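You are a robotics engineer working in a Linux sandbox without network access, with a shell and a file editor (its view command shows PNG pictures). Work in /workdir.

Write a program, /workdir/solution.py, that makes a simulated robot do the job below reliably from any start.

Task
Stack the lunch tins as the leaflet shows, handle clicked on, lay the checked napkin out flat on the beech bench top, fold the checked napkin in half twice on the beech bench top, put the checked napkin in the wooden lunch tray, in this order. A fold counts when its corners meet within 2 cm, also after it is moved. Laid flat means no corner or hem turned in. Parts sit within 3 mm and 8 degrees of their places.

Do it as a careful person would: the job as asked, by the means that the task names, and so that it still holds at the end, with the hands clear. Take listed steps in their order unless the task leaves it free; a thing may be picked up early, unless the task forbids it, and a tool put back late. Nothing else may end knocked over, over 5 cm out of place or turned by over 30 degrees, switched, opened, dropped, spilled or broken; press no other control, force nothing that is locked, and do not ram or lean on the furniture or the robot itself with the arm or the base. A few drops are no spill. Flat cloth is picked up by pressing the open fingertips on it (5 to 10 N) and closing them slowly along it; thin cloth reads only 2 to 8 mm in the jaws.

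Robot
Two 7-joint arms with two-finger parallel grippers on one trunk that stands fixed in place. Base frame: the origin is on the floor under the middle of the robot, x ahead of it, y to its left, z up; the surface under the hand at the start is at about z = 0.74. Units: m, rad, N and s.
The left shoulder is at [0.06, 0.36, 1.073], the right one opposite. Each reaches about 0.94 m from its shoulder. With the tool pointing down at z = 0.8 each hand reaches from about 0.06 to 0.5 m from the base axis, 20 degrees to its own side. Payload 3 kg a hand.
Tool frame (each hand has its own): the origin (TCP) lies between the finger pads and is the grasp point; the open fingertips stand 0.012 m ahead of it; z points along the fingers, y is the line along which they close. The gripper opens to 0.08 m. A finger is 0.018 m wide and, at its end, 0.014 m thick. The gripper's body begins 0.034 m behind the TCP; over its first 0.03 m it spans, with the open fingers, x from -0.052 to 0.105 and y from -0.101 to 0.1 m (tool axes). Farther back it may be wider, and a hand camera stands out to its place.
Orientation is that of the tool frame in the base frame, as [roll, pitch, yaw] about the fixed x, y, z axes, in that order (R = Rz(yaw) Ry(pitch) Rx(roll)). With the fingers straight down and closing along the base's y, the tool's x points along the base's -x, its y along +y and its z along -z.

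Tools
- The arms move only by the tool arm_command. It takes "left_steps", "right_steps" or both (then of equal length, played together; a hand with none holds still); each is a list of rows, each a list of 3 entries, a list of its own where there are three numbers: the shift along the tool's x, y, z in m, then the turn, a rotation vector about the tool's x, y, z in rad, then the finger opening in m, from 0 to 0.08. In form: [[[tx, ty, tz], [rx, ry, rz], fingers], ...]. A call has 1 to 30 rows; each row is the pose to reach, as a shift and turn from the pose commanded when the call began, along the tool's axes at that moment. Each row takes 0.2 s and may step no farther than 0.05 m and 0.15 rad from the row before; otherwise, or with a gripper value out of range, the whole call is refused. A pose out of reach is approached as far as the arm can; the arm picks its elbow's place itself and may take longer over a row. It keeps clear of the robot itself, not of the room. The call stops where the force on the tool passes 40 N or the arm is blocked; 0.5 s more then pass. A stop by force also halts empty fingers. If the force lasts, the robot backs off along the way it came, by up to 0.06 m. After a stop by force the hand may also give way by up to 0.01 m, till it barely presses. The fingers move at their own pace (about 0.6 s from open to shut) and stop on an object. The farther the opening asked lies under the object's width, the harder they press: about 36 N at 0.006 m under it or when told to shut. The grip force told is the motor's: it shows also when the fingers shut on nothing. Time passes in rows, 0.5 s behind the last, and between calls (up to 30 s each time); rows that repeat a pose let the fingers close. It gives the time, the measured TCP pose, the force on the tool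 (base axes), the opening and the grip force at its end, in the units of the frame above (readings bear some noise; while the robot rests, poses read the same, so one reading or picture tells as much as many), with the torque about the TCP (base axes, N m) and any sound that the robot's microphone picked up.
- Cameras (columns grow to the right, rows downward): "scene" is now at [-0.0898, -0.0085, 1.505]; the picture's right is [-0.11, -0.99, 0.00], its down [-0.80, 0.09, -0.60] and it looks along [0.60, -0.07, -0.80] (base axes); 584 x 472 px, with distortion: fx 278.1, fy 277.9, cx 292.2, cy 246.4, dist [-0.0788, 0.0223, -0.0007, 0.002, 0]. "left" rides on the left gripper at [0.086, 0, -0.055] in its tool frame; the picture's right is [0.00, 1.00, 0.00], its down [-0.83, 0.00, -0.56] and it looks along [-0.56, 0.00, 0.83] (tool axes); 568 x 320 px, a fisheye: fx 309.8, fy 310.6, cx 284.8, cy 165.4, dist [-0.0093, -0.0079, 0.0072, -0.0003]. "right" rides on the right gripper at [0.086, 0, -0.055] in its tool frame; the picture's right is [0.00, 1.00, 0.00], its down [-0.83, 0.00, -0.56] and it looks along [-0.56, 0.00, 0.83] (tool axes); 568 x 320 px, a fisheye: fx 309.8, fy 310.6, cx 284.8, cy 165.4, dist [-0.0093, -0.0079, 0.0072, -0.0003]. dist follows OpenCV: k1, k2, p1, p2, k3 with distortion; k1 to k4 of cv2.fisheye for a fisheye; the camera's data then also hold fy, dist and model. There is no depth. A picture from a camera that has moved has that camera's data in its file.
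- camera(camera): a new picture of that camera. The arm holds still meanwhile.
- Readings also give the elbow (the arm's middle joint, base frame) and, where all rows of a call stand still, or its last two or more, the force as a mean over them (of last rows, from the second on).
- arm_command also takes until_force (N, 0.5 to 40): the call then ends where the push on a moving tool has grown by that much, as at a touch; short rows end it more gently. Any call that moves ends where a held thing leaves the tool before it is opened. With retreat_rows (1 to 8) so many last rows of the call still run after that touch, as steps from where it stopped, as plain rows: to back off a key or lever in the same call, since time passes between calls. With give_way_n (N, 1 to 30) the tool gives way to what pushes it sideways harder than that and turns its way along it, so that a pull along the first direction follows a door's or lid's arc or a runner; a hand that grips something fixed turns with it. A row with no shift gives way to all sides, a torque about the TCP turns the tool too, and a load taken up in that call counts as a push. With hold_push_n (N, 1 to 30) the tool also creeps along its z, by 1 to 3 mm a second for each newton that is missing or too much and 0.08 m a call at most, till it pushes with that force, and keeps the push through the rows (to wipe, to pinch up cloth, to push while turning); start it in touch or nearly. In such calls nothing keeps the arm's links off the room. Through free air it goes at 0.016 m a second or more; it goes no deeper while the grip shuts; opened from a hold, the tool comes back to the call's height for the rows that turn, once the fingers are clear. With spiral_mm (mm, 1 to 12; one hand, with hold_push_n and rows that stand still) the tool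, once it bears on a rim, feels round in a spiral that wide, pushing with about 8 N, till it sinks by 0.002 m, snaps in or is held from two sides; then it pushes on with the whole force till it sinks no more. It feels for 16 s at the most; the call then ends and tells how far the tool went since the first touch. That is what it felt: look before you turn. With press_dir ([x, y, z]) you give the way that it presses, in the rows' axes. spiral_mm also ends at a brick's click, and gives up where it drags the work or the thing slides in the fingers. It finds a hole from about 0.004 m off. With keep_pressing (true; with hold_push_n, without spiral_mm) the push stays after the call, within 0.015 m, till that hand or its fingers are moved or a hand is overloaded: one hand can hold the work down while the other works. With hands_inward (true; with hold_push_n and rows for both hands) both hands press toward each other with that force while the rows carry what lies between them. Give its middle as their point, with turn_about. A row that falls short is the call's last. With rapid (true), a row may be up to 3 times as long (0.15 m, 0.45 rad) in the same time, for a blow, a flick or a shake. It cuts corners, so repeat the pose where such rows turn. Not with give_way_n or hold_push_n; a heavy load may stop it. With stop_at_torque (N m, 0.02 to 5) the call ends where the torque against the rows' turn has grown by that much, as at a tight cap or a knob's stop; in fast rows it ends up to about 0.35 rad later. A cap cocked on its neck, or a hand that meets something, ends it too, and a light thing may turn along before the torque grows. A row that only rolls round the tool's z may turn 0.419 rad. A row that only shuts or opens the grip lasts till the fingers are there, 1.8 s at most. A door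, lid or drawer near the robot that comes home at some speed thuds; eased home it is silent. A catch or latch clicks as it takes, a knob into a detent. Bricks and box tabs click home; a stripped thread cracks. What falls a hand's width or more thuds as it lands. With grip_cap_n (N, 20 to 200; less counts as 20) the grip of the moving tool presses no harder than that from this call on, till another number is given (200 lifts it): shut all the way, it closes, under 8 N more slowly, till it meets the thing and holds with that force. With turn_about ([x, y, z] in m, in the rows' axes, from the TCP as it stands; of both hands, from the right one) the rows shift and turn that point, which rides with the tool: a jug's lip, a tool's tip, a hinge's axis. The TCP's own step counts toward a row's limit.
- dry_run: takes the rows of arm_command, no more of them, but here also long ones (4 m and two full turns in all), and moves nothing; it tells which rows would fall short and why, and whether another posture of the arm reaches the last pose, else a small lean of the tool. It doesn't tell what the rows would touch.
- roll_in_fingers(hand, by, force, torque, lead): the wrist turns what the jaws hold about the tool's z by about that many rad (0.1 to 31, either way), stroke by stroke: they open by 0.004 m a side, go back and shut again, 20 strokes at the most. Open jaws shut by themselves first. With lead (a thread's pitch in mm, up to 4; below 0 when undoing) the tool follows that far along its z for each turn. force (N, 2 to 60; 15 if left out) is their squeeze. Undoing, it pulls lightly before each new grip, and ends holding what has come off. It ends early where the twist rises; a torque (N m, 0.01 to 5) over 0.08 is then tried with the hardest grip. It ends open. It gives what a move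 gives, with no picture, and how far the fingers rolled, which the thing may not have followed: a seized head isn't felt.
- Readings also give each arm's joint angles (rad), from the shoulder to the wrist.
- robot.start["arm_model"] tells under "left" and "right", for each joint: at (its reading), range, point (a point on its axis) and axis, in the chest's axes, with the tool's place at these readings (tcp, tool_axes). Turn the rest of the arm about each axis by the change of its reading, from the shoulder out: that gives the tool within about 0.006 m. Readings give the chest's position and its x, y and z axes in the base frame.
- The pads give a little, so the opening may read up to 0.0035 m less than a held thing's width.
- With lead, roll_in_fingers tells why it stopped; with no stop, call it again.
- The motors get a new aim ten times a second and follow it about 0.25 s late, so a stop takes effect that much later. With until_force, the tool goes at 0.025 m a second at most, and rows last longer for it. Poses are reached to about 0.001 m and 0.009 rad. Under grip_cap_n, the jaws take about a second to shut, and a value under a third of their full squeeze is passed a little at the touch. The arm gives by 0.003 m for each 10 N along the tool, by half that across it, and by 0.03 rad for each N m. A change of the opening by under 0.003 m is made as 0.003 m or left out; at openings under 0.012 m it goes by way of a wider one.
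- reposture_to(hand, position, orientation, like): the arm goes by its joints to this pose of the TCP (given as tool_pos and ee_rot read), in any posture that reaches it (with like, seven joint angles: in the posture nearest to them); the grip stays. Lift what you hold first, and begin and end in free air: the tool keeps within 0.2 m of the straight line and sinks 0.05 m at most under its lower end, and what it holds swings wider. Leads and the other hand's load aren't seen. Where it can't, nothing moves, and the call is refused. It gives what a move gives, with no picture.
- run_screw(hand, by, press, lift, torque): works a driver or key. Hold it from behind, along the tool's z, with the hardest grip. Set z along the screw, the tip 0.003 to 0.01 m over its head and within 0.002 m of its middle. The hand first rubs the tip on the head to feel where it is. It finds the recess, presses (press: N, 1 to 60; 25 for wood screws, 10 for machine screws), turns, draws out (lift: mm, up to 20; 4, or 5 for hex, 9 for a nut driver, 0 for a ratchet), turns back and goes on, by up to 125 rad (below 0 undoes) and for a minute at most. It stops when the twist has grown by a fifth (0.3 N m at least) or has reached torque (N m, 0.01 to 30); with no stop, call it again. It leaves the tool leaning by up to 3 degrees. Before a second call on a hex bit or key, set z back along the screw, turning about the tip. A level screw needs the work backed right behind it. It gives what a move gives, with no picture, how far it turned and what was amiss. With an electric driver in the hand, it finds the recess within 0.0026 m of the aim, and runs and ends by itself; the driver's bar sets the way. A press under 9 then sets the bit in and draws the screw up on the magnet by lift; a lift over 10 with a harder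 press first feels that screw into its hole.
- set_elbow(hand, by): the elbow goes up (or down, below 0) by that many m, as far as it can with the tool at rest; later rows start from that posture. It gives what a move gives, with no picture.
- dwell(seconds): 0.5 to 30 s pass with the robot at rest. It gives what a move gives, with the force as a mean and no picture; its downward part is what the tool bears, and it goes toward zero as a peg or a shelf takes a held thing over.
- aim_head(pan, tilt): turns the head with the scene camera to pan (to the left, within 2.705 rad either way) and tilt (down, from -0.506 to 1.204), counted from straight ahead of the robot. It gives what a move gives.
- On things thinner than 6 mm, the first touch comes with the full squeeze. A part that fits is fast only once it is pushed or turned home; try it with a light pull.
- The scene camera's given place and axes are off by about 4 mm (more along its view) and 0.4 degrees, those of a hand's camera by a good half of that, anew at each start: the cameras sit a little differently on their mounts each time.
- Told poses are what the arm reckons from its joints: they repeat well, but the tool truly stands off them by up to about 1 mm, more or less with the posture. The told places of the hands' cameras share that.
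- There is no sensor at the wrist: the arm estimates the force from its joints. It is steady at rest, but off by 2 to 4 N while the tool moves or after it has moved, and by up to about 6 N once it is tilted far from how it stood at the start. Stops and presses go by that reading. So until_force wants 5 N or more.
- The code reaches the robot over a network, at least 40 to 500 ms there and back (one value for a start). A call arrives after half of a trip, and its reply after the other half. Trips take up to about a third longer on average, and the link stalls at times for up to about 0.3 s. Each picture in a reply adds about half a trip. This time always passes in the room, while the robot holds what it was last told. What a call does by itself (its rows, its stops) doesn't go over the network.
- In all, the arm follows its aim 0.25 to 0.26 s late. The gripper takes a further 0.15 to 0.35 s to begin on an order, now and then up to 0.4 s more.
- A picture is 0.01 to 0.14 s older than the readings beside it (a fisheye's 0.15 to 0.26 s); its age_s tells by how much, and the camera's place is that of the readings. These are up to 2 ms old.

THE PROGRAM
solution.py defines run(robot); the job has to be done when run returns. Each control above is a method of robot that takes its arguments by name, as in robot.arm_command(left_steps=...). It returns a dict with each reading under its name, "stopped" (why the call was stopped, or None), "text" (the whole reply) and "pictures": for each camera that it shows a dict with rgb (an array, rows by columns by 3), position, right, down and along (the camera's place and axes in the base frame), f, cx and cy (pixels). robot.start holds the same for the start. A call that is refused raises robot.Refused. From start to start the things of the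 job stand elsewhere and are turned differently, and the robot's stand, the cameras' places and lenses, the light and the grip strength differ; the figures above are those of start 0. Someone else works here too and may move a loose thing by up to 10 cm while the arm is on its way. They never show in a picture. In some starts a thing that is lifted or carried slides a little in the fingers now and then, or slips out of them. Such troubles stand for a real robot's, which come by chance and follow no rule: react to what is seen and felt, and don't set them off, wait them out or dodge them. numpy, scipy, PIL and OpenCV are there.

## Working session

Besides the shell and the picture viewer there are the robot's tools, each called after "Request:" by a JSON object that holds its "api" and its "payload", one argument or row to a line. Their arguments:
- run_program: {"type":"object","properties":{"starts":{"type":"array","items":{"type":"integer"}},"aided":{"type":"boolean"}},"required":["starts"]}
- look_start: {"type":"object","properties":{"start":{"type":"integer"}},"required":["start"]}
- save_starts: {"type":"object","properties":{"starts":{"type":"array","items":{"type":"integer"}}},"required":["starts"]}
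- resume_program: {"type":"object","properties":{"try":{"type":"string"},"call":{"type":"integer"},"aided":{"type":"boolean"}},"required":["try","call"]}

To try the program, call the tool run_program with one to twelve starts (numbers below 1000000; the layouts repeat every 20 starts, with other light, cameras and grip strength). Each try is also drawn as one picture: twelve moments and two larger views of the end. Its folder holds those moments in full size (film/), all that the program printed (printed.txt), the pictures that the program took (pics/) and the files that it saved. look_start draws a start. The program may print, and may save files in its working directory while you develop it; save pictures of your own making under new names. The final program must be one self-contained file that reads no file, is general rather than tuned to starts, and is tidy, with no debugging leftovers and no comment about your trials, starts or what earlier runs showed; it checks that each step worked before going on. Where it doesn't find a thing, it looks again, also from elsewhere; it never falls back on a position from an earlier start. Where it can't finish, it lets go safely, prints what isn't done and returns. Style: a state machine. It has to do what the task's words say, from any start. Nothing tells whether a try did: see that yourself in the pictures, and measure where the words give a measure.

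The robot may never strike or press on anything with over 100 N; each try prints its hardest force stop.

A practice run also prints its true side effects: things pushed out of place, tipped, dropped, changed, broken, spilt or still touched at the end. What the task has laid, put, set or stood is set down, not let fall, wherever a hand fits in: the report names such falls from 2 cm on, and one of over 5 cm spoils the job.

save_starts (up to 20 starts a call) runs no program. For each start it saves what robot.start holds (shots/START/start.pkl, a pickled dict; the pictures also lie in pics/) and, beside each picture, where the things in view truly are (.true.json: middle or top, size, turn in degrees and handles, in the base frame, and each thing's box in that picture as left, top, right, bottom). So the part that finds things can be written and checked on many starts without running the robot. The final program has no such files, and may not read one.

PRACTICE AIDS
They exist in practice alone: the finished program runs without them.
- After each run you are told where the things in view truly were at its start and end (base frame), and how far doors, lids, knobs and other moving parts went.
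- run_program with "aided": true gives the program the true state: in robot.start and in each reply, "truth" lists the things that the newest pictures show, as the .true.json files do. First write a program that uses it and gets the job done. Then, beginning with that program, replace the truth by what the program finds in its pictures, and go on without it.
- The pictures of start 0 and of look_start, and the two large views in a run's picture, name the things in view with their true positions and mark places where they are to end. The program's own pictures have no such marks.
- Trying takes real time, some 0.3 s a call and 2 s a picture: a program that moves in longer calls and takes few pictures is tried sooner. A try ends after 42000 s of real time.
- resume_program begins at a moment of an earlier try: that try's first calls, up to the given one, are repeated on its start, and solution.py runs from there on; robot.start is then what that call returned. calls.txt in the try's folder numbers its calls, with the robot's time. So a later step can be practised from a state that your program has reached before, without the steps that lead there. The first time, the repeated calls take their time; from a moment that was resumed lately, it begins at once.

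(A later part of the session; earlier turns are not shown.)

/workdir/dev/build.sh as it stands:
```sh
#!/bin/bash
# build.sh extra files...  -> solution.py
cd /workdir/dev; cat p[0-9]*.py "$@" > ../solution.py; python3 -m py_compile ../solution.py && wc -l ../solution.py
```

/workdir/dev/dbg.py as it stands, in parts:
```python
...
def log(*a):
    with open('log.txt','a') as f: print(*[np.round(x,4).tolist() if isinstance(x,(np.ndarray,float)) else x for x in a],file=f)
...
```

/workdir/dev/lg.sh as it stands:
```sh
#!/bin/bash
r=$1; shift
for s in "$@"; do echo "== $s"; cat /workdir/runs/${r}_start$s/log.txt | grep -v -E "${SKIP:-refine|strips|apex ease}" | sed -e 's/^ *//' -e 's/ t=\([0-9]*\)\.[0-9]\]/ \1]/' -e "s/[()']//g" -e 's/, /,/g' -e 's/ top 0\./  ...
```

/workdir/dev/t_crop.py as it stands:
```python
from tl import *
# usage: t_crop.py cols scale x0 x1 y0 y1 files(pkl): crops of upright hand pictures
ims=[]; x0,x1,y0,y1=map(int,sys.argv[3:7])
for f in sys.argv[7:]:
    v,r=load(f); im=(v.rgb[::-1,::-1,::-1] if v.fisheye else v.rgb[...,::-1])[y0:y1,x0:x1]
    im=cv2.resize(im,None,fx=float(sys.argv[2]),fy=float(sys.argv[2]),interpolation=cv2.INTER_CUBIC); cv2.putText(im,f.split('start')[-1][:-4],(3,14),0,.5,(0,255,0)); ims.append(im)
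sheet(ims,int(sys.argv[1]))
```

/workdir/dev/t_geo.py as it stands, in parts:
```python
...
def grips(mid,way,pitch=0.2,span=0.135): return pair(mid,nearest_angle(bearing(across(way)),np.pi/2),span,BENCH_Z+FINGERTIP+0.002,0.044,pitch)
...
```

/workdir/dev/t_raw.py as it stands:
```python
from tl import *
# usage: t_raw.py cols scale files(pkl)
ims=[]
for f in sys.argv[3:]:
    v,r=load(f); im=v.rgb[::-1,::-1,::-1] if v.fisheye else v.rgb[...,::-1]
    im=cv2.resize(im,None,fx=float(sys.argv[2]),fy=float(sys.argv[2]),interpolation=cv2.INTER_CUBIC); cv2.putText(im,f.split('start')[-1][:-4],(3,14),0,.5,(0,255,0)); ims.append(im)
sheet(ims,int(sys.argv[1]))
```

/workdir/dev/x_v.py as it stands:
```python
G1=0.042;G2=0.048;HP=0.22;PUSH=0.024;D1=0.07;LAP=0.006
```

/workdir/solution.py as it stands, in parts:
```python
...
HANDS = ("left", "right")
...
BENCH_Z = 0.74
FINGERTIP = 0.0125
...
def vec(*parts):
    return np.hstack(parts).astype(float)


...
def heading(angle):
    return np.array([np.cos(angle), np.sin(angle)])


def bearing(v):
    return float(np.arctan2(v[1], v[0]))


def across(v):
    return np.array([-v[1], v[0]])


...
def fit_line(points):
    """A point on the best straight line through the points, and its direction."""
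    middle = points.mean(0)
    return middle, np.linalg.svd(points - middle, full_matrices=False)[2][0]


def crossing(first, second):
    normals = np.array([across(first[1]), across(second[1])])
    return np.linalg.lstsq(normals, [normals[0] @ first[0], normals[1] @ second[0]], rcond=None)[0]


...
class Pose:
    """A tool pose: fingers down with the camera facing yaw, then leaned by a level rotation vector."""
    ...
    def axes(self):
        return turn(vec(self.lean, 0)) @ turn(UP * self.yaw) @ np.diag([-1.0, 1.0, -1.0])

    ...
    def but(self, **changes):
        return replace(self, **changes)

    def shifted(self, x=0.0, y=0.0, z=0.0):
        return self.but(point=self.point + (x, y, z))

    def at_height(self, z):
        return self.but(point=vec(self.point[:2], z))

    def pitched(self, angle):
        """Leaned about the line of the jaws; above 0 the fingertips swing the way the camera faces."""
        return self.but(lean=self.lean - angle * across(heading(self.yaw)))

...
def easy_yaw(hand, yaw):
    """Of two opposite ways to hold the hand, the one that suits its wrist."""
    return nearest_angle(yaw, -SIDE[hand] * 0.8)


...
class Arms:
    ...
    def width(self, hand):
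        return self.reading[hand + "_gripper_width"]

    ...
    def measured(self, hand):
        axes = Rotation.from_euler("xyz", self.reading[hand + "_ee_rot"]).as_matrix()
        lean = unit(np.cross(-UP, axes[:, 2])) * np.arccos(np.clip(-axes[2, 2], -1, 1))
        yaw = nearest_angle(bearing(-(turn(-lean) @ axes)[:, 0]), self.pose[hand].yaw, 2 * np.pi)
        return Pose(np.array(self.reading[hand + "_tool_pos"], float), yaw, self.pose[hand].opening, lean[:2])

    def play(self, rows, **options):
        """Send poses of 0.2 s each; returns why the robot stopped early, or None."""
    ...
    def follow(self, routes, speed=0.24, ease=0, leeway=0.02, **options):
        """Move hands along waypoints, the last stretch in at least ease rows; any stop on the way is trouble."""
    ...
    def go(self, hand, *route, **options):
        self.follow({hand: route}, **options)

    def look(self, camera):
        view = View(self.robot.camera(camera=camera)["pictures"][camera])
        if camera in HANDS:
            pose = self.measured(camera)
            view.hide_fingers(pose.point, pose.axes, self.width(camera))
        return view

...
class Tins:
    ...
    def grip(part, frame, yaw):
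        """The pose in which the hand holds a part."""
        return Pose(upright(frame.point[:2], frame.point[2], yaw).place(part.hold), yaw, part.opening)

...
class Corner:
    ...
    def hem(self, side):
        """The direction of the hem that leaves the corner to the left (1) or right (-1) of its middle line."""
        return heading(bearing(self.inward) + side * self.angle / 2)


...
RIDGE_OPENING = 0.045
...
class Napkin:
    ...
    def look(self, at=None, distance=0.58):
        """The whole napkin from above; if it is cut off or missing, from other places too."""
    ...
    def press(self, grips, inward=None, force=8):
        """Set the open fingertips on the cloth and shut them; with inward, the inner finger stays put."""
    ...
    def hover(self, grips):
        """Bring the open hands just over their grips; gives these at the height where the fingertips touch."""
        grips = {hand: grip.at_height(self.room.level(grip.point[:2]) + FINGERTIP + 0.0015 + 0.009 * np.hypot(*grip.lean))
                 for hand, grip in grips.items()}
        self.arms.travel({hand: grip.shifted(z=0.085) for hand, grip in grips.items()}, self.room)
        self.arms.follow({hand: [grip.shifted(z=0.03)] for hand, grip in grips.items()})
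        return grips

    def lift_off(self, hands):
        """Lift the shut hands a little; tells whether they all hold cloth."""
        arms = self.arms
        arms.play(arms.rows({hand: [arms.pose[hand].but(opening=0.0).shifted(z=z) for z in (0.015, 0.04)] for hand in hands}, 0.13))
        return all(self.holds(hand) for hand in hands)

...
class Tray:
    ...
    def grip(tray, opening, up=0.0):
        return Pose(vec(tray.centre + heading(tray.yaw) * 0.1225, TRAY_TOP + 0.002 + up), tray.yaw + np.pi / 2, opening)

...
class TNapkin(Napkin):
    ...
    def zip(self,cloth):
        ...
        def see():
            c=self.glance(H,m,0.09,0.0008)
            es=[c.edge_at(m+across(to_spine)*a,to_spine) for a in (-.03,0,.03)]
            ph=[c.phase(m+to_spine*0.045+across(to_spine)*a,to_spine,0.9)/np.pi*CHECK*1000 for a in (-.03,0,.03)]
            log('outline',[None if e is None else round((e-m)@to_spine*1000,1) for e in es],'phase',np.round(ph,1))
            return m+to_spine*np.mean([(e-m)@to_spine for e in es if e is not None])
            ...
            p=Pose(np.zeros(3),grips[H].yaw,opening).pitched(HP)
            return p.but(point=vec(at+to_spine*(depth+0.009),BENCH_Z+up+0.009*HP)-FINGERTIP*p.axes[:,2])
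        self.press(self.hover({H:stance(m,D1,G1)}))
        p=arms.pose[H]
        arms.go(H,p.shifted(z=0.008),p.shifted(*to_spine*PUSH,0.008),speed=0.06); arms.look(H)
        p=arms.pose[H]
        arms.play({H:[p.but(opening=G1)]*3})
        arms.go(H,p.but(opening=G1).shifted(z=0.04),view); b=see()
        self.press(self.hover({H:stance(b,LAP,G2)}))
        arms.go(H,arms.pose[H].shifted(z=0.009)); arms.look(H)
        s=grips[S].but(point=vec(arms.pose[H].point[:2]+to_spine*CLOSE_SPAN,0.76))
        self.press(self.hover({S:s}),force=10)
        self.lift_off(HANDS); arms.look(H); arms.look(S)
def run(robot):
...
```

```bash
cd /workdir/dev; ./lg.sh 049 10; python t_raw.py 3 0.8 ../runs/049_start10/*zip.pkl
```

```text
== 10
berth [0.435,-0.38] 0.0 0.0149
[2 129] keep open 0.50 ^759 [[759,-118,2],[761,-124,2],[455,43,0],[453,53,1]] P6,10
folded [-1,1,2,-8] 0.9851
[4 133] on_border open 0.50 ^759 [[759,-118,2],[761,-124,2],[455,43,0],[453,53,1]] P6,10
border [-3,-2,-1,-1]
[6 133] see open 0.50 ^759 [[759,-118,2],[761,-124,2],[455,43,0],[453,53,1]] P6,10
outline [np.float64-1.9,np.float64-2.5,np.float64-3.0] phase [-11.6,-10.8,-10.8]
[11 t=141] press [l,1.8,15.5,8]
[13 142] zip open 0.48 ^776 [[732,-98,4],[753,-119,9],[462,39,0],[481,34,2]] P19,30
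[16 145] see open 0.48 ^776 [[732,-98,3],[753,-119,9],[462,39,0],[481,34,2]] P19,30
outline [np.float646.9,np.float645.9,np.float644.7] phase [-1.0,-4.9,0.9]
[20 t=153] press [l,2.9,15.6,7]
[22 153] zip open 0.46 ^793 [[717,-72,1],[745,-99,9],[483,42,0],[520,34,1]] P37,39
[26 t=160] press [r,2.2,15.5,11]
[28 161] zip open 0.40 ^818 [[703,-70,4],[731,-102,9],[484,28,0],[522,23,3]] P38,42
[29 161] zip open 0.40 ^819 [[703,-70,3],[731,-102,9],[484,28,0],[522,23,3]] P38,42
[31 164] hung open 0.08 ^960 [[761,38,65],[770,20,26],[755,7,24],[724,28,61]] S58
[37 175] keep open 0.27 ^777 [[605,39,0],[645,21,11],[641,6,0],[575,30,0]] S71
folded [29,1,4,3] 1.1123
```

View /workdir/dev/a.png

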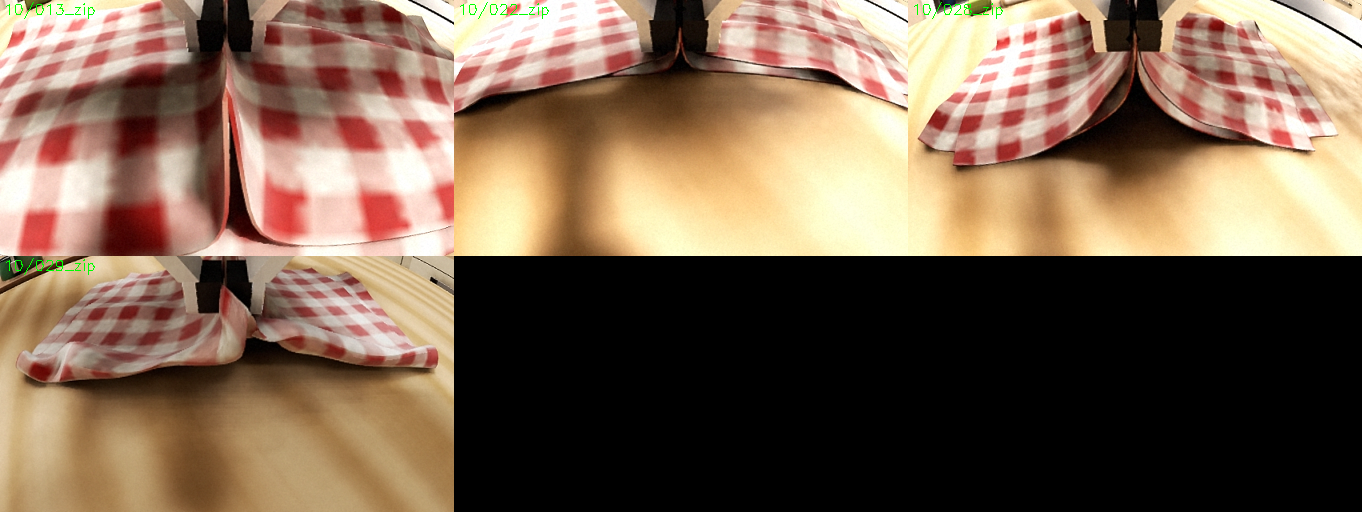

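```bash
cd /workdir/dev
python - <<'E'
s=open('x_49.py').read()
a=s.index("        see()\n"); b=s.index("        self.press(self.hover({H:stance(b,LAP,G2)}))")
s=s[:a]+'''        see()
        nose=crossing((m,to_spine),fit_line(spine))
        def stance(at,depth,opening,up=0):
            p=Pose(np.zeros(3),grips[H].yaw,opening).pitched(HP)
            return p.but(point=vec(at+to_spine*(depth+0.009),BENCH_Z+up+0.009*HP)-FINGERTIP*p.axes[:,2])
        arms.go(H,view.shifted(*-to_spine*0.06))
        w=Pose(vec(nose-to_spine*(0.017+G1/2),0.76),easy_yaw(S,bearing(across(to_spine))),G1).pitched(0.2)
        w=w.shifted(*-heading(w.yaw)*-0.0065)
        w=self.hover({S:w})[S].shifted(z=0.001)
        arms.follow({S:[w.shifted(z=0.011),w]},ease=3)
        arms.play({S:[w]*4+[w.but(opening=G1-PUSH*a).shifted(*to_spine*PUSH*b/2) for a,b in((.33,0),(.66,.33),(1,.66),(1,1),(1,1),(1,1))]},hold_push_n=6,grip_cap_n=25)
        arms.look(S)
        p=arms.pose[S]
        arms.go(S,p.shifted(z=0.03),p.shifted(z=0.1)); arms.look(S)
        arms.follow({S:[grips[S].shifted(*to_spine*0.05,0.11)],H:[view]}); b=see()
'''+s[b:]
open('x_50.py','w').write(s)
E
echo "G1=0.05;G2=0.048;HP=0.22;PUSH=0.019;LAP=0.005" > x_v.py; ./build.sh dbg.py x_room.py x_v.py x_50.py; python -c "import ast;ast.parse(open('/workdir/solution.py').read())"
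```

```text
2126 ../solution.py
```

Request:
{"api": "resume_program", "payload": {
  "try": "029_start10",
  "call": 65,
  "aided": true
}}

```text
start 10: the program ran to its end; ended at 179 s after 39 calls; force stops 0; side effects: none; picture: runs/050_start10/film.png
truly, at the start (base frame, m): green lunch carrier middle [0.339, 0.278, 0.831], turned -87.0 degrees; yellow enamel tin middle [0.305, 0.441, 0.774], turned -87.0 degrees; red enamel tin middle [0.435, 0.448, 0.774], turned -87.0 degrees; white enamel lid middle [0.468, 0.285, 0.767], turned -87.0 degrees; wooden carrier handle middle [0.554, 0.426, 0.76], turned -92.0 degrees; checked napkin middle [0.44, -0.031, 0.77], its own corners [[0.474, -0.049, 0.741], [0.427, -0.156, 0.741], [0.501, -0.035, 0.786], [0.366, 0.106, 0.768]], 20% lying open; beech bench top top [0.58, -0.03, 0.74], turned -90.0 degrees; lunch tray top [0.359, -0.342, 0.745], turned -98.0 degrees; brown prep board middle [0.404, 0.364, 0.746], turned -87.0 degrees; lunch tins leaflet middle [0.776, 0.318, 0.873], turned -79.0 degrees; wooden lunch tray middle [0.359, -0.342, 0.755], turned -98.0 degrees; oblong dish middle [0.61, -0.46, 0.75], turned -90.0 degrees; olive soap middle [0.69, -0.46, 0.754], turned -90.0 degrees
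truly, at the end (base frame, m): green lunch carrier middle [0.339, 0.278, 0.831], turned -87.0 degrees; yellow enamel tin middle [0.305, 0.441, 0.774], turned -87.0 degrees; red enamel tin middle [0.435, 0.448, 0.774], turned -87.0 degrees; white enamel lid middle [0.468, 0.285, 0.767], turned -87.0 degrees; wooden carrier handle middle [0.554, 0.426, 0.76], turned -92.0 degrees; checked napkin middle [0.568, -0.12, 0.75], its own corners [[0.634, 0.025, 0.745], [0.669, -0.245, 0.756], [0.652, -0.152, 0.741], [0.633, -0.011, 0.741]], 35% lying open; beech bench top top [0.58, -0.03, 0.74], turned -90.0 degrees; lunch tray top [0.393, -0.502, 0.745], turned -90.0 degrees; brown prep board middle [0.404, 0.364, 0.746], turned -87.0 degrees; lunch tins leaflet middle [0.776, 0.318, 0.873], turned -79.0 degrees
```

```bash
cd /workdir/dev; ./lg.sh 050 10 | sed 's/np.float64//g'; python t_raw.py 3 0.8 $(ls ../runs/050_start10/*{zip,see}.pkl | sort | tail -6)
```

```text
== 10
berth [0.435,-0.38] 0.0 0.0149
[2 129] keep open 0.50 ^759 [[759,-118,2],[761,-124,2],[455,43,0],[453,53,1]] P6,10
folded [-1,1,3,-8] 0.9857
[4 133] on_border open 0.50 ^759 [[759,-118,2],[761,-124,2],[455,43,0],[453,53,1]] P6,10
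border [-3,-2,-1,-1]
[6 133] see open 0.50 ^759 [[759,-118,2],[761,-124,2],[455,43,0],[453,53,1]] P6,10
outline [-2.5,-2.9,-3.7] phase [-11.0,-10.2,-10.2]
[11 t=143] press [r,31.0,15.1,6]
[12 143] zip open 0.50 ^762 [[755,-119,2],[757,-123,3],[456,40,0],[457,49,1]] P4,9
[14 144] zip open 0.50 ^762 [[755,-119,3],[757,-123,3],[456,40,0],[457,49,1]] P4,9
[16 147] see open 0.50 ^762 [[755,-119,3],[757,-123,3],[456,40,0],[457,49,1]] P4,9
outline [3.2,7.2,2.0] phase [12.2,7.3,12.6]
[20 t=155] press [l,2.2,15.7,8]
[22 155] zip open 0.49 ^763 [[747,-100,0],[755,-118,6],[461,41,0],[488,52,0]] P20,29
[26 t=162] press [r,1.8,15.3,4]
[28 163] zip open 0.44 ^804 [[733,-109,4],[743,-129,7],[458,24,0],[484,34,0]] P22,27
[31 166] hung open 0.14 ^936 [[749,16,21],[765,-186,0],[667,-154,0],[728,-3,19]] P28,103
[37 177] keep open 0.35 ^777 [[634,25,4],[669,-245,15],[652,-152,0],[633,-11,0]] P36,95
folded [55,6,115,10] 1.3904
```

View /workdir/dev/a.png

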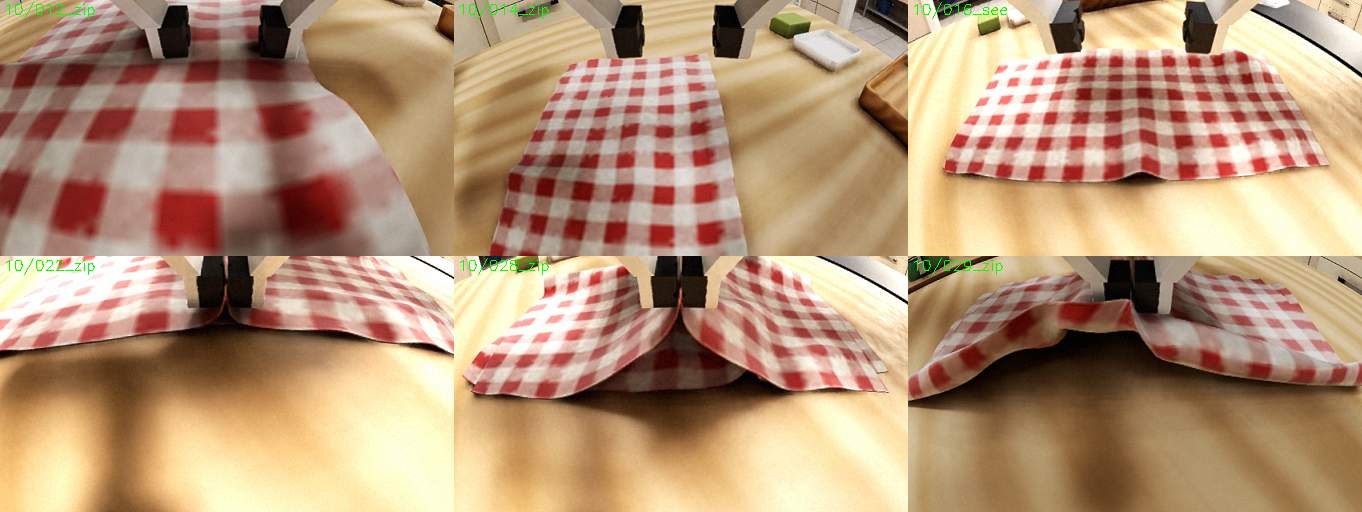

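```bash
cd /workdir/dev; python t_crop.py 1 3 90 480 150 260 ../runs/050_start10/006_see.pkl ../runs/050_start10/016_see.pkl ../runs/049_start10/016_see.pkl
```

```text
(no output)
```

View /workdir/dev/a.png

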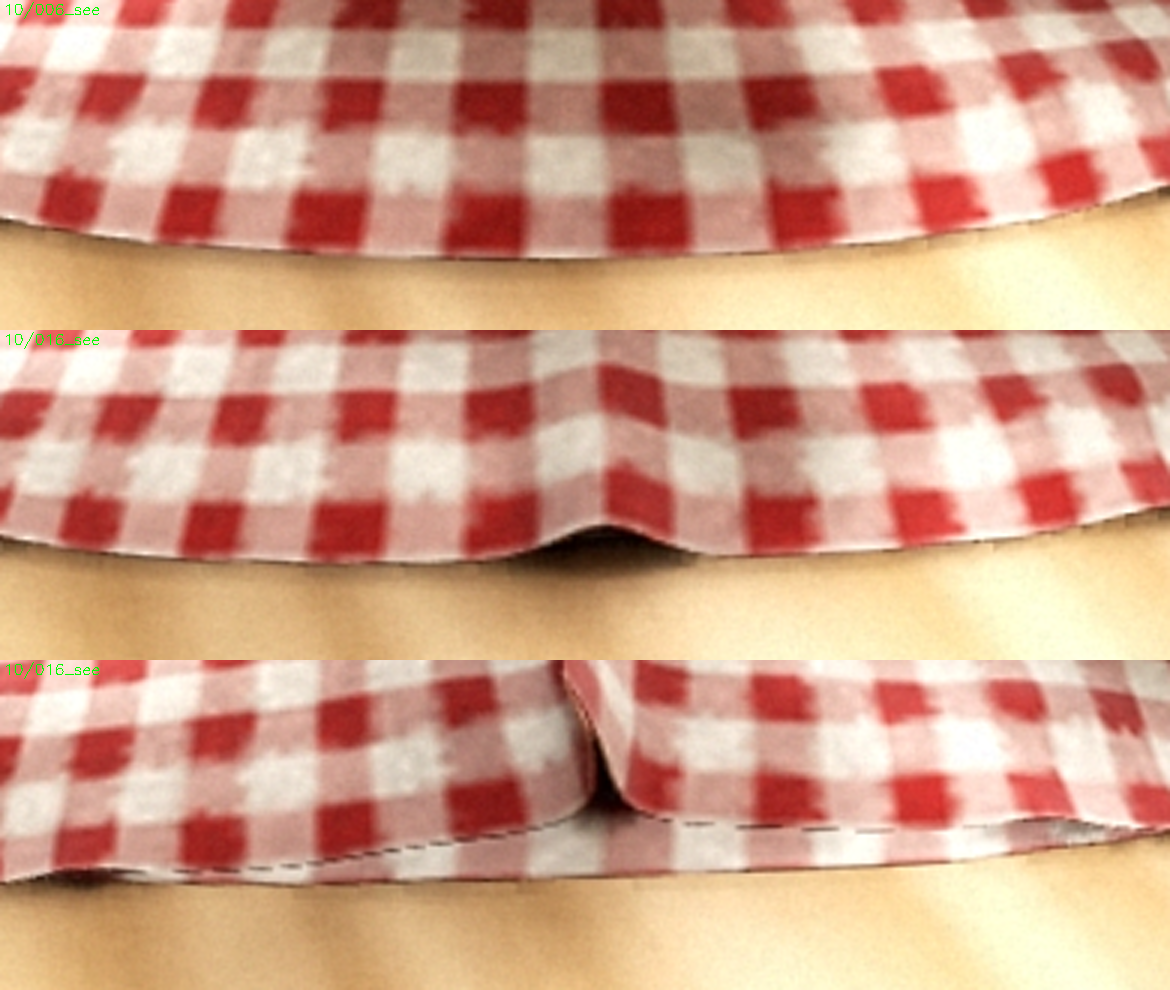

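```bash
cd /workdir/dev
python - <<'E'
s=open('x_49.py').read()
a=s.index("        see()\n"); b=s.index("        self.lift_off(HANDS); arms.look(H)")
s=s[:a]+'''        b=see()
        grips={h:g.shifted(*(b-m)) for h,g in grips.items()}
        grips=self.hover(grips)
        arms.follow({hand: [grip.shifted(z=0.011), grip] for hand, grip in grips.items()}, ease=3)
        seed=grips[H].but(opening=RIDGE_OPENING-SEED)
        arms.play({H:[grips[H]]*5+[seed]*8,S:[grips[S]]*8+[grips[S].but(opening=0.0)]*5},hold_push_n=8,grip_cap_n=25)
        arms.look(H)
        z=arms.measured(H).point[2]
        p={H:arms.pose[H].at_height(z+CLEAR),S:arms.pose[S].at_height(z+UPS)}
        arms.play({H:[p[H],p[H],p[H].but(opening=G2),p[H].but(opening=G2)],S:[p[S]]*4}); arms.look(H); log('z',z,arms.measured(H).point[2])
        for k in (1,2):
            arms.follow({h:[arms.pose[h].shifted(*to_spine*PUSH/2)] for h in HANDS},speed=0.1); arms.look(H)
        arms.play({H:[arms.pose[H].but(opening=0.0)]}); log('jaws',arms.width(H)*1000)
'''+s[b:]
open('x_51.py','w').write(s)
E
echo "SEED=0.009;G2=0.05;CLEAR=0.004;UPS=0.01;PUSH=0.05" > x_v.py; ./build.sh dbg.py x_room.py x_v.py x_51.py; python -c "import ast;ast.parse(open('/workdir/solution.py').read())"
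```

```text
2120 ../solution.py
```

Request:
{"api": "resume_program", "payload": {
  "try": "029_start10",
  "call": 65,
  "aided": true
}}

```text
start 10: the program ran to its end; ended at 164 s after 29 calls; force stops 0; side effects: none; picture: runs/051_start10/film.png
truly, at the start (base frame, m): green lunch carrier middle [0.339, 0.278, 0.831], turned -87.0 degrees; yellow enamel tin middle [0.305, 0.441, 0.774], turned -87.0 degrees; red enamel tin middle [0.435, 0.448, 0.774], turned -87.0 degrees; white enamel lid middle [0.468, 0.285, 0.767], turned -87.0 degrees; wooden carrier handle middle [0.554, 0.426, 0.76], turned -92.0 degrees; checked napkin middle [0.44, -0.031, 0.77], its own corners [[0.474, -0.049, 0.741], [0.427, -0.156, 0.741], [0.501, -0.035, 0.786], [0.366, 0.106, 0.768]], 20% lying open; beech bench top top [0.58, -0.03, 0.74], turned -90.0 degrees; lunch tray top [0.359, -0.342, 0.745], turned -98.0 degrees; brown prep board middle [0.404, 0.364, 0.746], turned -87.0 degrees; lunch tins leaflet middle [0.776, 0.318, 0.873], turned -79.0 degrees; wooden lunch tray middle [0.359, -0.342, 0.755], turned -98.0 degrees; oblong dish middle [0.61, -0.46, 0.75], turned -90.0 degrees; olive soap middle [0.69, -0.46, 0.754], turned -90.0 degrees
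truly, at the end (base frame, m): green lunch carrier middle [0.339, 0.278, 0.831], turned -87.0 degrees; yellow enamel tin middle [0.305, 0.441, 0.774], turned -87.0 degrees; red enamel tin middle [0.435, 0.448, 0.774], turned -87.0 degrees; white enamel lid middle [0.468, 0.285, 0.767], turned -87.0 degrees; wooden carrier handle middle [0.554, 0.426, 0.76], turned -92.0 degrees; checked napkin middle [0.536, -0.052, 0.745], its own corners [[0.612, 0.04, 0.747], [0.613, 0.035, 0.745], [0.609, 0.03, 0.742], [0.599, 0.043, 0.741]], 26% lying open; beech bench top top [0.58, -0.03, 0.74], turned -90.0 degrees; lunch tray top [0.393, -0.502, 0.745], turned -90.0 degrees; brown prep board middle [0.404, 0.364, 0.746], turned -87.0 degrees; lunch tins leaflet middle [0.776, 0.318, 0.873], turned -79.0 degrees
```

```bash
cd /workdir/dev; ./lg.sh 051 10 | sed 's/np.float64//g' | tail -n +6; python t_raw.py 3 0.8 $(ls ../runs/051_start10/*zip.pkl | sort | tail -6)
```

```text
border [-3,-1,-1,0]
[6 133] see open 0.50 ^759 [[759,-118,2],[761,-124,2],[455,43,0],[453,53,1]] P6,10
outline [-3.2,-3.9,-4.2] phase [-10.1,-9.3,-9.3]
[10 t=142] press [l,35.3,15.4,9,r,1.8,15.2,7]
[11 141] zip open 0.47 ^761 [[749,-126,3],[752,-130,4],[454,30,0],[453,38,1]] P5,8
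[13 143] zip open 0.47 ^768 [[747,-127,3],[751,-130,3],[454,31,0],[454,39,1]] P5,8
z 0.7554 0.7585
[15 144] zip open 0.46 ^768 [[732,-135,3],[735,-138,3],[463,18,0],[463,26,1]] P4,8
[17 145] zip open 0.45 ^776 [[716,-149,3],[720,-152,3],[464,0,0],[464,8,1]] P5,8
jaws 3.2
[20 149] zip open 0.39 ^816 [[697,-129,3],[698,-131,3],[492,-9,0],[494,-1,1]] P2,8
[23 152] hung open 0.07 ^950 [[768,29,40],[762,25,37],[754,24,38],[740,35,36]] S28
[29 164] keep open 0.26 ^771 [[612,40,6],[613,35,4],[609,30,1],[599,43,0]] S16
folded [5,-2,6,7] 1.0529
```

View /workdir/dev/a.png

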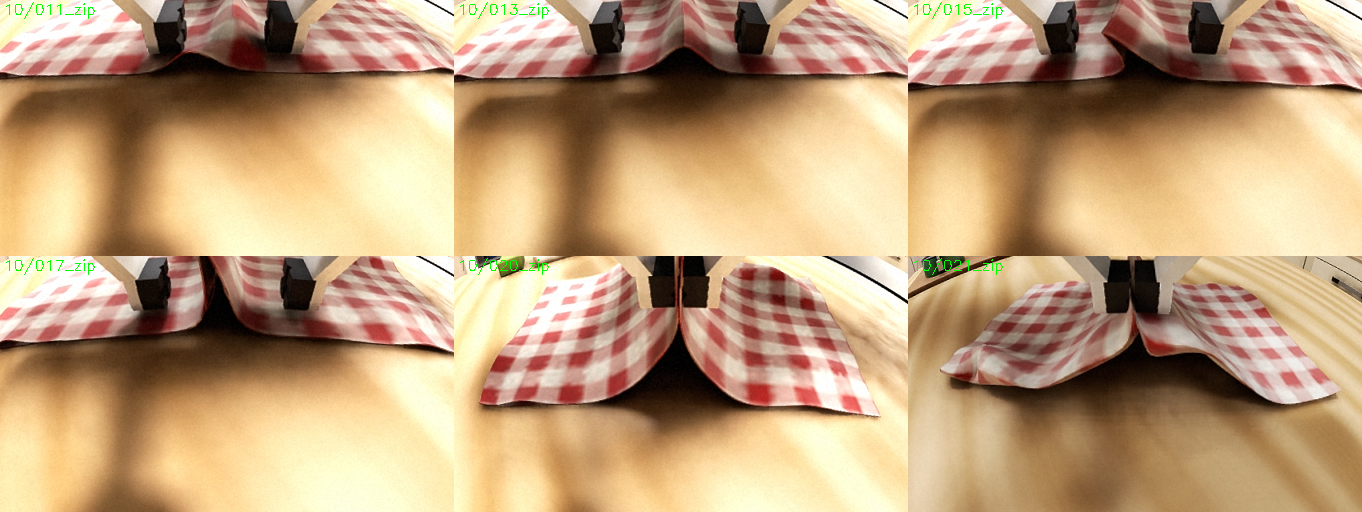

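```bash
cd /workdir/dev
sed -n '1,62p' old_p7_v6.py | grep -n -E "SPAN|def corners|def plan" ; sed -n '/def corners/,/^$/p' old_p7_v6.py; sed -n '/def __init__/,/^$/p' old_p7_v6.py;  sed -n '/def fold_once/,/def crosswise/p' old_p7_v6.py; sed -n '/def edge_grips/,/def corner_grip/p' old_p7_v6.py; cat t_mock.py x_34.py; cat p3_room.py
```

```text
8:CLOSE_SPAN = 0.13
14:RIDGE_SPAN = NAPKIN - 0.056
15:CROSS_SPAN = 0.142
57:    def corners(self, width, way):
    def corners(self, width, way):
        """The left and right corner of the laid cloth's edge that faces a way."""
        return edge_toward(rectangle(self.middle, self.angle, width, self.length + GATHER)[::6], way)

    def __init__(self, arms, room):
        self.arms, self.room = arms, room
        board_edge = room.board.rim()[:, 1].min()
        self.site = vec(max(0.565, room.near + 0.24), min(board_edge - 0.25, room.right + 0.52))
        self.last_seen = self.site
        self.rest = Pose(vec(0.45, self.site[1] + 0.45, 1.1), -0.5)
        self.trail_start = vec(max(0.42, room.near + 0.11), self.site[1] + 0.17)
        self.trail_way = unit(self.site + (0.08, -0.33) - self.trail_start)
        self.to_fold = self.quad = None
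        self.berth = self.plan_berth()

    def fold_once(self, cloth):
        """Pinch a ridge along the middle, lift it so that the halves hang together, and lay them down."""
        def ridge(quad):
            depths = np.array([0.03, NAPKIN - 0.03]) / NAPKIN
            a, b = (cloth.halfway(*(quad[:2] + (quad[:1:-1] - quad[:2]) * depth)) for depth in depths)
            a, b = (crossing((a, unit(b - a)), fit_line(hem)) for hem in (quad[:2], quad[2:]))
            return pair((a + b) / 2, nearest_angle(bearing(b - a), np.pi / 2), dist(a, b) - 0.05, BENCH_Z + FINGERTIP, RIDGE_OPENING)

        def next_grips(lay):
            return self.room.ease(self.crosswise(lay.middle - lay.way * HALF / 2, lay.way))

        ridges = sorted((ridge(np.roll(cloth.quad(), k, 0)) for k in (0, 1)), key=lambda grips: -np.sin(grips["right"].yaw))
        wishes = [Lay(self.site, np.radians(angle), side, RIDGE_SPAN, 0.155, extra=0.07) for angle in (150, 30) for side in (1, -1)]
        lay = self.plan_lay(wishes, NAPKIN, 0.2, then=next_grips)
        if not self.pinch(self.on_border(cloth, best(ridges, self.room.ease, 0)[0])[0], force=10):
            self.put_back(HANDS)
            raise Trouble("the napkin's middle was not caught")
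        self.lay(lay)
        self.to_fold = lay.way
        return self.folded(NAPKIN, HALF)

    def folded(self, length, width):
        """The folded napkin from above; it has to be neat and of that size."""
        cloth = self.look(distance=0.22 + 0.75 * length)
        quad = cloth.quad()
        if quad is not None:
            if dist(quad[0], quad[1]) < dist(quad[1], quad[2]):
                quad = np.roll(quad, 1, 0)
            excess = np.linalg.norm(quad - np.roll(quad, -1, 0), axis=1) - (length, width, length, width)
            log('folded', np.int32(excess * 1000), cloth.area / (length * width))
            if abs(excess).max() < 0.022 and abs(cloth.area / (length * width) - 1) < 0.09:
                self.quad = quad
                return cloth
        raise Trouble("the fold is not neat")

    @staticmethod
    def crosswise(hem, to_spine):
    def edge_grips(self, left, right, cloths=None):
        """Grips of both hands across the edge between two corners, the way they close, and the side the edge faces."""
        edge, length = unit(right.tip - left.tip), dist(right.tip, left.tip)
        side = np.sign(across(edge) @ (left.inward + right.inward))
        inward = across(edge) * side
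        span, pitch, *fold = (length - 0.032, 0.0) if length > 0.25 else (CLOSE_SPAN, CLOSE_PITCH, PACKET_GATHER, PACKET_ROLL)
        grips = {}
        for hand, pose in pair((left.tip + right.tip) / 2, bearing(-edge), span, 0).items():
            spot = cloths[hand].edge_at(pose.point[:2], inward) if cloths else None
            grips[hand] = self.hem_grip(hand, pose.point[:2] if spot is None else spot, inward, pose.yaw, *fold).pitched(pitch)
        return grips, inward, side

    def take_edge(self, left, right, least=ONE_LAYER):
        """Both hands take an edge after a close look at its ends; gives the side it faces, or 0 if they missed."""
        grips = self.edge_grips(left, right)[0]
        apart = 0.05 * (dist(left.tip, right.tip) < 0.25)
        self.arms.travel({hand: grip.shifted(*-apart * heading(grip.yaw), 0.12) for hand, grip in grips.items()}, self.room)
        corners, cloths = zip(self.close_look("left", left), self.close_look("right", right))
        grips, inward, side = self.edge_grips(*corners, dict(zip(HANDS, cloths)))
        if self.pinch(grips, inward) and all(self.holds(hand, least) for hand in HANDS):
            return side
        self.put_back(HANDS)
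        return 0

    def corner_grip(self, hand, corner, depth, opening):
from tl import *
import tl,time
def log(*a): print(*[np.round(x,3).tolist() if isinstance(x,(np.ndarray,float)) else x for x in a]) if VERB else 0
tl.log=log; VERB=len(sys.argv)>2
class Robot:
    class Refused(Exception): pass
    def __init__(s,start): s.start=start; s.r=dict(start); s.t=0
    def arm_command(s,left_steps=None,right_steps=None,**k):
        for h,st in (('left',left_steps),('right',right_steps)):
            if not st: continue
            assert len(st)<=30
            p=np.array([[0,0,0]]+[q[0] for q in st]); R=Rotation.from_rotvec([[0,0,0]]+[q[1] for q in st])
            assert np.linalg.norm(np.diff(p,axis=0),axis=1).max()<=0.0501,(h,np.linalg.norm(np.diff(p,axis=0),axis=1).max())
            assert (R[:-1].inv()*R[1:]).magnitude().max()<=0.1501; assert all(0<=q[2]<=0.08 for q in st)
            A=Rotation.from_euler('xyz',s.r[h+'_ee_rot']); s.r[h+'_tool_pos']=s.r[h+'_tool_pos']+A.apply(p[-1]); s.r[h+'_ee_rot']=(A*R[-1]).as_euler('xyz'); s.r[h+'_gripper_width']=max(st[-1][2],getattr(s,'w',0.002))
            n=len(st)
        assert not(left_steps and right_steps) or len(left_steps)==len(right_steps)
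        s.t+=n*.2+.6; s.r.update(left_wrist_force=[0,0,0],right_wrist_force=[0,0,0],stopped=None,text='',t=s.t); return dict(s.r)
class FV:
    clear=None
    def __init__(s,st): s.st=st
    def sample(s,p,image=0):
        if image is None: return np.ones(p.shape[:2])
        c,a,L,W=s.st; u=(p[...,:2]-c)@heading(a)+L/2; v=(p[...,:2]-c)@across(heading(a))+W/2
        k=(u//CHECK%2+v//CHECK%2).astype(int); col=np.array([[235,232,228],[220,165,160],[170,30,35]])[k]
        return np.where(((u>0)&(u<L)&(v>0)&(v<W))[...,None],col,[215,175,115])
class N(Napkin):
    def left_behind(s,*a): return False
    def onto_lower_half(s,lay):
        s.st=(lay.middle+(.01,.005),lay.angle+.03,.176,.176); return super().onto_lower_half(lay)
    def glance(s,hand,at,half,cell=0.0012): return Cloth(Plan(FV(s.st),at,half,0.742,cell))
    def draw_out(s,t):
        super().draw_out(t); s.st=(s.trail_start+s.trail_way*0.34,bearing(s.trail_way)+np.pi/4,.352,.352)
    def lay(s,lay,hands=HANDS):
        super().lay(lay,hands); L=lay.length
        s.st=(lay.middle,lay.angle,.352,.352) if L>.3 else (lay.middle+lay.way*.05,lay.angle+np.pi/4,.33,.33) if L>.2 else (lay.middle,lay.angle,.352,.176) if L>.154 else (lay.middle,lay.angle,.176,.176)
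for n in map(int,sys.argv[1].split(',')):
    st=pickle.load(open('../shots/%d/start.pkl'%n,'rb')); rb=Robot(st); arms=Arms(rb); t0=time.time()
    room=find_room(View(st['pictures']['scene'])); T={t['name']:t for t in __import__('json').load(open(glob.glob('../shots/%d/pics/*scene*.true.json'%n)[0]))['things']}
    c=T['green lunch carrier']; b=upright(c['centre'][:2],.752,np.radians(c['yaw']))
    room.posts=np.vstack([room.posts]+[vec(e[:2],.008,.914) for e in b.place(RODS)]+[vec(b.point[:2],.048,.917)])
    step_aside(arms); k=N(arms,room); room.tray=Tray(arms,room).parking; k.st=(k.site,.3,.15,.2)
    try:
        cl=k.flatten(); a=rb.t; k.lay_again(cl); cl=k.look(); k.fold_once(cl); rb.w=.003; k.fold_twice(); room.tray=k.berth; k.put_in_tray(); k.let_go()
        print(n,'ok',round(a),round(rb.t),'cpu',round(time.time()-t0))
    except Trouble as e: import traceback; print(n,e,[f.name for f in traceback.extract_tb(e.__traceback__)])
class TNapkin(Napkin):
    def hoist(s,lay):
        super().hoist(lay)
        if lay.length<0.2: s.hung()
    def hung(s): s.arms.look('scene')
Napkin0=Napkin; Napkin=TNapkin
class TJob(Job):
    def park_tray(s):
        s.robot.cloth=1; return super().park_tray()
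def run(robot):
    LIMIT[0]=540
    try: TJob(Spy(robot)).run()
    except Quit: pass


# ---------------------------------------------------------------- the room

TRAY_HALF = 0.125
TRAY_FLOOR = 0.745
TRAY_TOP = 0.77
BOARD_HALF = 0.16
BOARD_Z = 0.752
HAND_BALLS = np.array([[0, y, -0.069, 0.035] for y in (-0.07, -0.035, 0, 0.035, 0.07)] + [
    [0, 0, -0.005, 0.02], [0, 0.03, -0.02, 0.015], [0, -0.03, -0.02, 0.015], [-0.033, 0, -0.056, 0.022],
    [0.05, 0, -0.065, 0.025], [0.086, 0, -0.06, 0.026], [0, 0, -0.16, 0.06]])


@dataclass(frozen=True)
class Square:
    centre: np.ndarray
    yaw: float
    half: float

    def gap(self, points):
        """Distances of points from the square, below 0 inside it."""
        way = heading(self.yaw)
        beyond = np.abs((points - self.centre) @ np.array([way, across(way)]).T) - self.half
        return np.linalg.norm(np.maximum(beyond, 0), axis=-1) + np.minimum(beyond.max(-1), 0)

    def rim(self):
        return rectangle(self.centre, self.yaw, 2 * self.half, 2 * self.half)


def rectangle(centre, angle, length, width):
    """Points along the sides of a rectangle whose length lies at an angle."""
    a, b = heading(angle) * length / 2, across(heading(angle)) * width / 2
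    corners = centre + np.array([a + b, a - b, -a - b, b - a, a + b])
    return np.vstack([np.linspace(p, q, 6, endpoint=False) for p, q in zip(corners, corners[1:])])


@dataclass
class Room:
    """The bench's near and right edges and what stands on it; posts are rows of x, y, radius and top."""
    near: float
    right: float
    board: Square
    tray: Square
    posts: np.ndarray

    def floor_gap(self, points, tray=True):
        """The least distance of points on the bench from its edges and from the things on it."""
        gaps = [points[:, 0] - self.near, points[:, 1] - self.right, self.board.gap(points),
                np.linalg.norm(points[:, None] - self.posts[:, :2], axis=-1) - self.posts[:, 2]]
        return min(gap.min() for gap in gaps + [self.tray.gap(points)] * tray)

    def level(self, xy):
        """The height of the surface at a place."""
        return BOARD_Z if self.board.gap(xy) < 0.03 else TRAY_FLOOR if self.tray.gap(xy) < 0 else BENCH_Z

    def clearance(self, pose):
        """How far a hand stays from the things that stand up from the bench."""
        balls = pose.point + HAND_BALLS[:, :3] @ pose.axes.T
        beside = np.linalg.norm(balls[:, None, :2] - self.posts[:, :2], axis=-1) - self.posts[:, 2]
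        posts = np.maximum(beside, balls[:, 2:] - self.posts[:, 3]).min(1, initial=1)
        walls = np.maximum(abs(self.tray.gap(balls[:, :2])), balls[:, 2] - TRAY_TOP + 0.008)
        return (np.minimum(posts, walls) - HAND_BALLS[:, 3]).min()

    def wrist_gap(self, hand, pose):
        """How far the wrist, which stands off the hand toward the shoulder, stays from those things."""
        fingers, arm = pose.axes[:, 2], SHOULDER[hand] - pose.flange
        wrist = pose.flange + 0.088 * unit(arm - fingers * (arm @ fingers))
        beside = np.linalg.norm(wrist[:2] - self.posts[:, :2], axis=-1) - self.posts[:, 2]
        return np.hypot(np.maximum(beside, 0), np.maximum(wrist[2] - self.posts[:, 3], 0)).min(initial=1) - 0.075

    def ease(self, poses):
        """The least margin that hands have to the limits of their arms and wrists, to things and to each other."""
        margins = [arm_gap(poses)] if len(poses) == 2 else []
        for hand, pose in poses.items():
            twist = SIDE[hand] * (pose.yaw - bearing(pose.point - SHOULDER[hand]))
            margins += [pose.reach(hand), 0.1 * min(1.9 - twist, twist + 3.45), self.clearance(pose), self.wrist_gap(hand, pose)]
        return min(margins)


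def find_square(plan, redness, half):
    """The square of that size which is redder along the inside of its sides than outside them, or None."""
    steps = np.arange(-round(1.5 * half / plan.cell), round(1.5 * half / plan.cell) + 1) * plan.cell
    grid = np.stack(np.meshgrid(steps, steps, indexing="ij"), -1)
    found = []
    for yaw in np.radians(np.arange(-45, 45, 2.5)):
        score = 0
        for way in (heading(yaw + k * np.pi / 2) for k in range(4)):
            inside = (half - grid @ way) / 0.01
            kernel = inside * np.exp(-inside ** 2) * (abs(grid @ across(way)) < half - 0.01)
            score += np.clip(cv2.filter2D(np.float32(redness), -1, 2 * kernel / abs(kernel).sum()), -0.15, 0.15) / 4
        found.append((score.max(), Square(plan.xy.reshape(-1, 2)[score.argmax()], yaw, half)))
    score, square = max(found, key=lambda entry: entry[0])
    return square if score > 0.045 else None


def find_room(view):
    """The room as the head's camera shows it, or None."""
    plan = Plan(view, (0.62, -0.08), 0.78, BENCH_Z + 0.008, 0.004)
    x, y = np.moveaxis(plan.xy, -1, 0)
    redness, yellowness = chroma(cv2.GaussianBlur(plan.rgb, (0, 0), 0.8))
    middle = plan.seen & (np.hypot(x - 0.7, y + 0.15) < 0.25)
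    red, yellow = np.median(redness[middle]), np.median(yellowness[middle])
    wood = plan.seen & (yellowness > 0.62 * yellow) & (redness > 0.4 * red)
    patch = largest_patch(plan.opened(wood, 0.012), middle)
    near = np.median(np.where(patch, x, np.inf).min(0)[patch.any(0)]) + 0.016
    right = np.median(np.where(patch, y, np.inf).min(1)[patch.any(1)][:150])
    shade = np.where(wood | (redness > red), np.clip(redness - red, -0.1, 0.25), 0)
    tray = find_square(plan, shade, TRAY_HALF)
    board = tray and find_square(plan, shade * (tray.gap(plan.xy) > 0.04), BOARD_HALF)
    if not board:
        return None
    others = plan.seen & ~wood & (x > near + 0.02) & (x < near + 0.7) & (y > right + 0.02) & (y < right + 1.19)
    others = plan.opened(others & (board.gap(plan.xy) > 0.03) & (tray.gap(plan.xy) > 0.02), 0.008)
    labels, count = ndimage.label(plan.closed(others, 0.02))
    posts = [np.zeros((0, 4))]
    for thing in (labels == k + 1 for k in range(count)):
        napkin_or_arm = redness[thing].mean() > red or x[thing].min() < near + 0.04
        if not napkin_or_arm:
            depth = np.cumsum(thing, 0) * plan.cell
            height = np.minimum(0.02 + 1.4 * depth, 0.27 if thing.sum() * plan.cell ** 2 > 0.03 else 0.035)
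            cells = np.dstack([x, y, np.full(x.shape, 0.018), BENCH_Z + height])
            posts.append(cells[::6, ::6][(thing & (depth < 0.2))[::6, ::6]])
    return Room(near, right, board, tray, np.vstack(posts))
```

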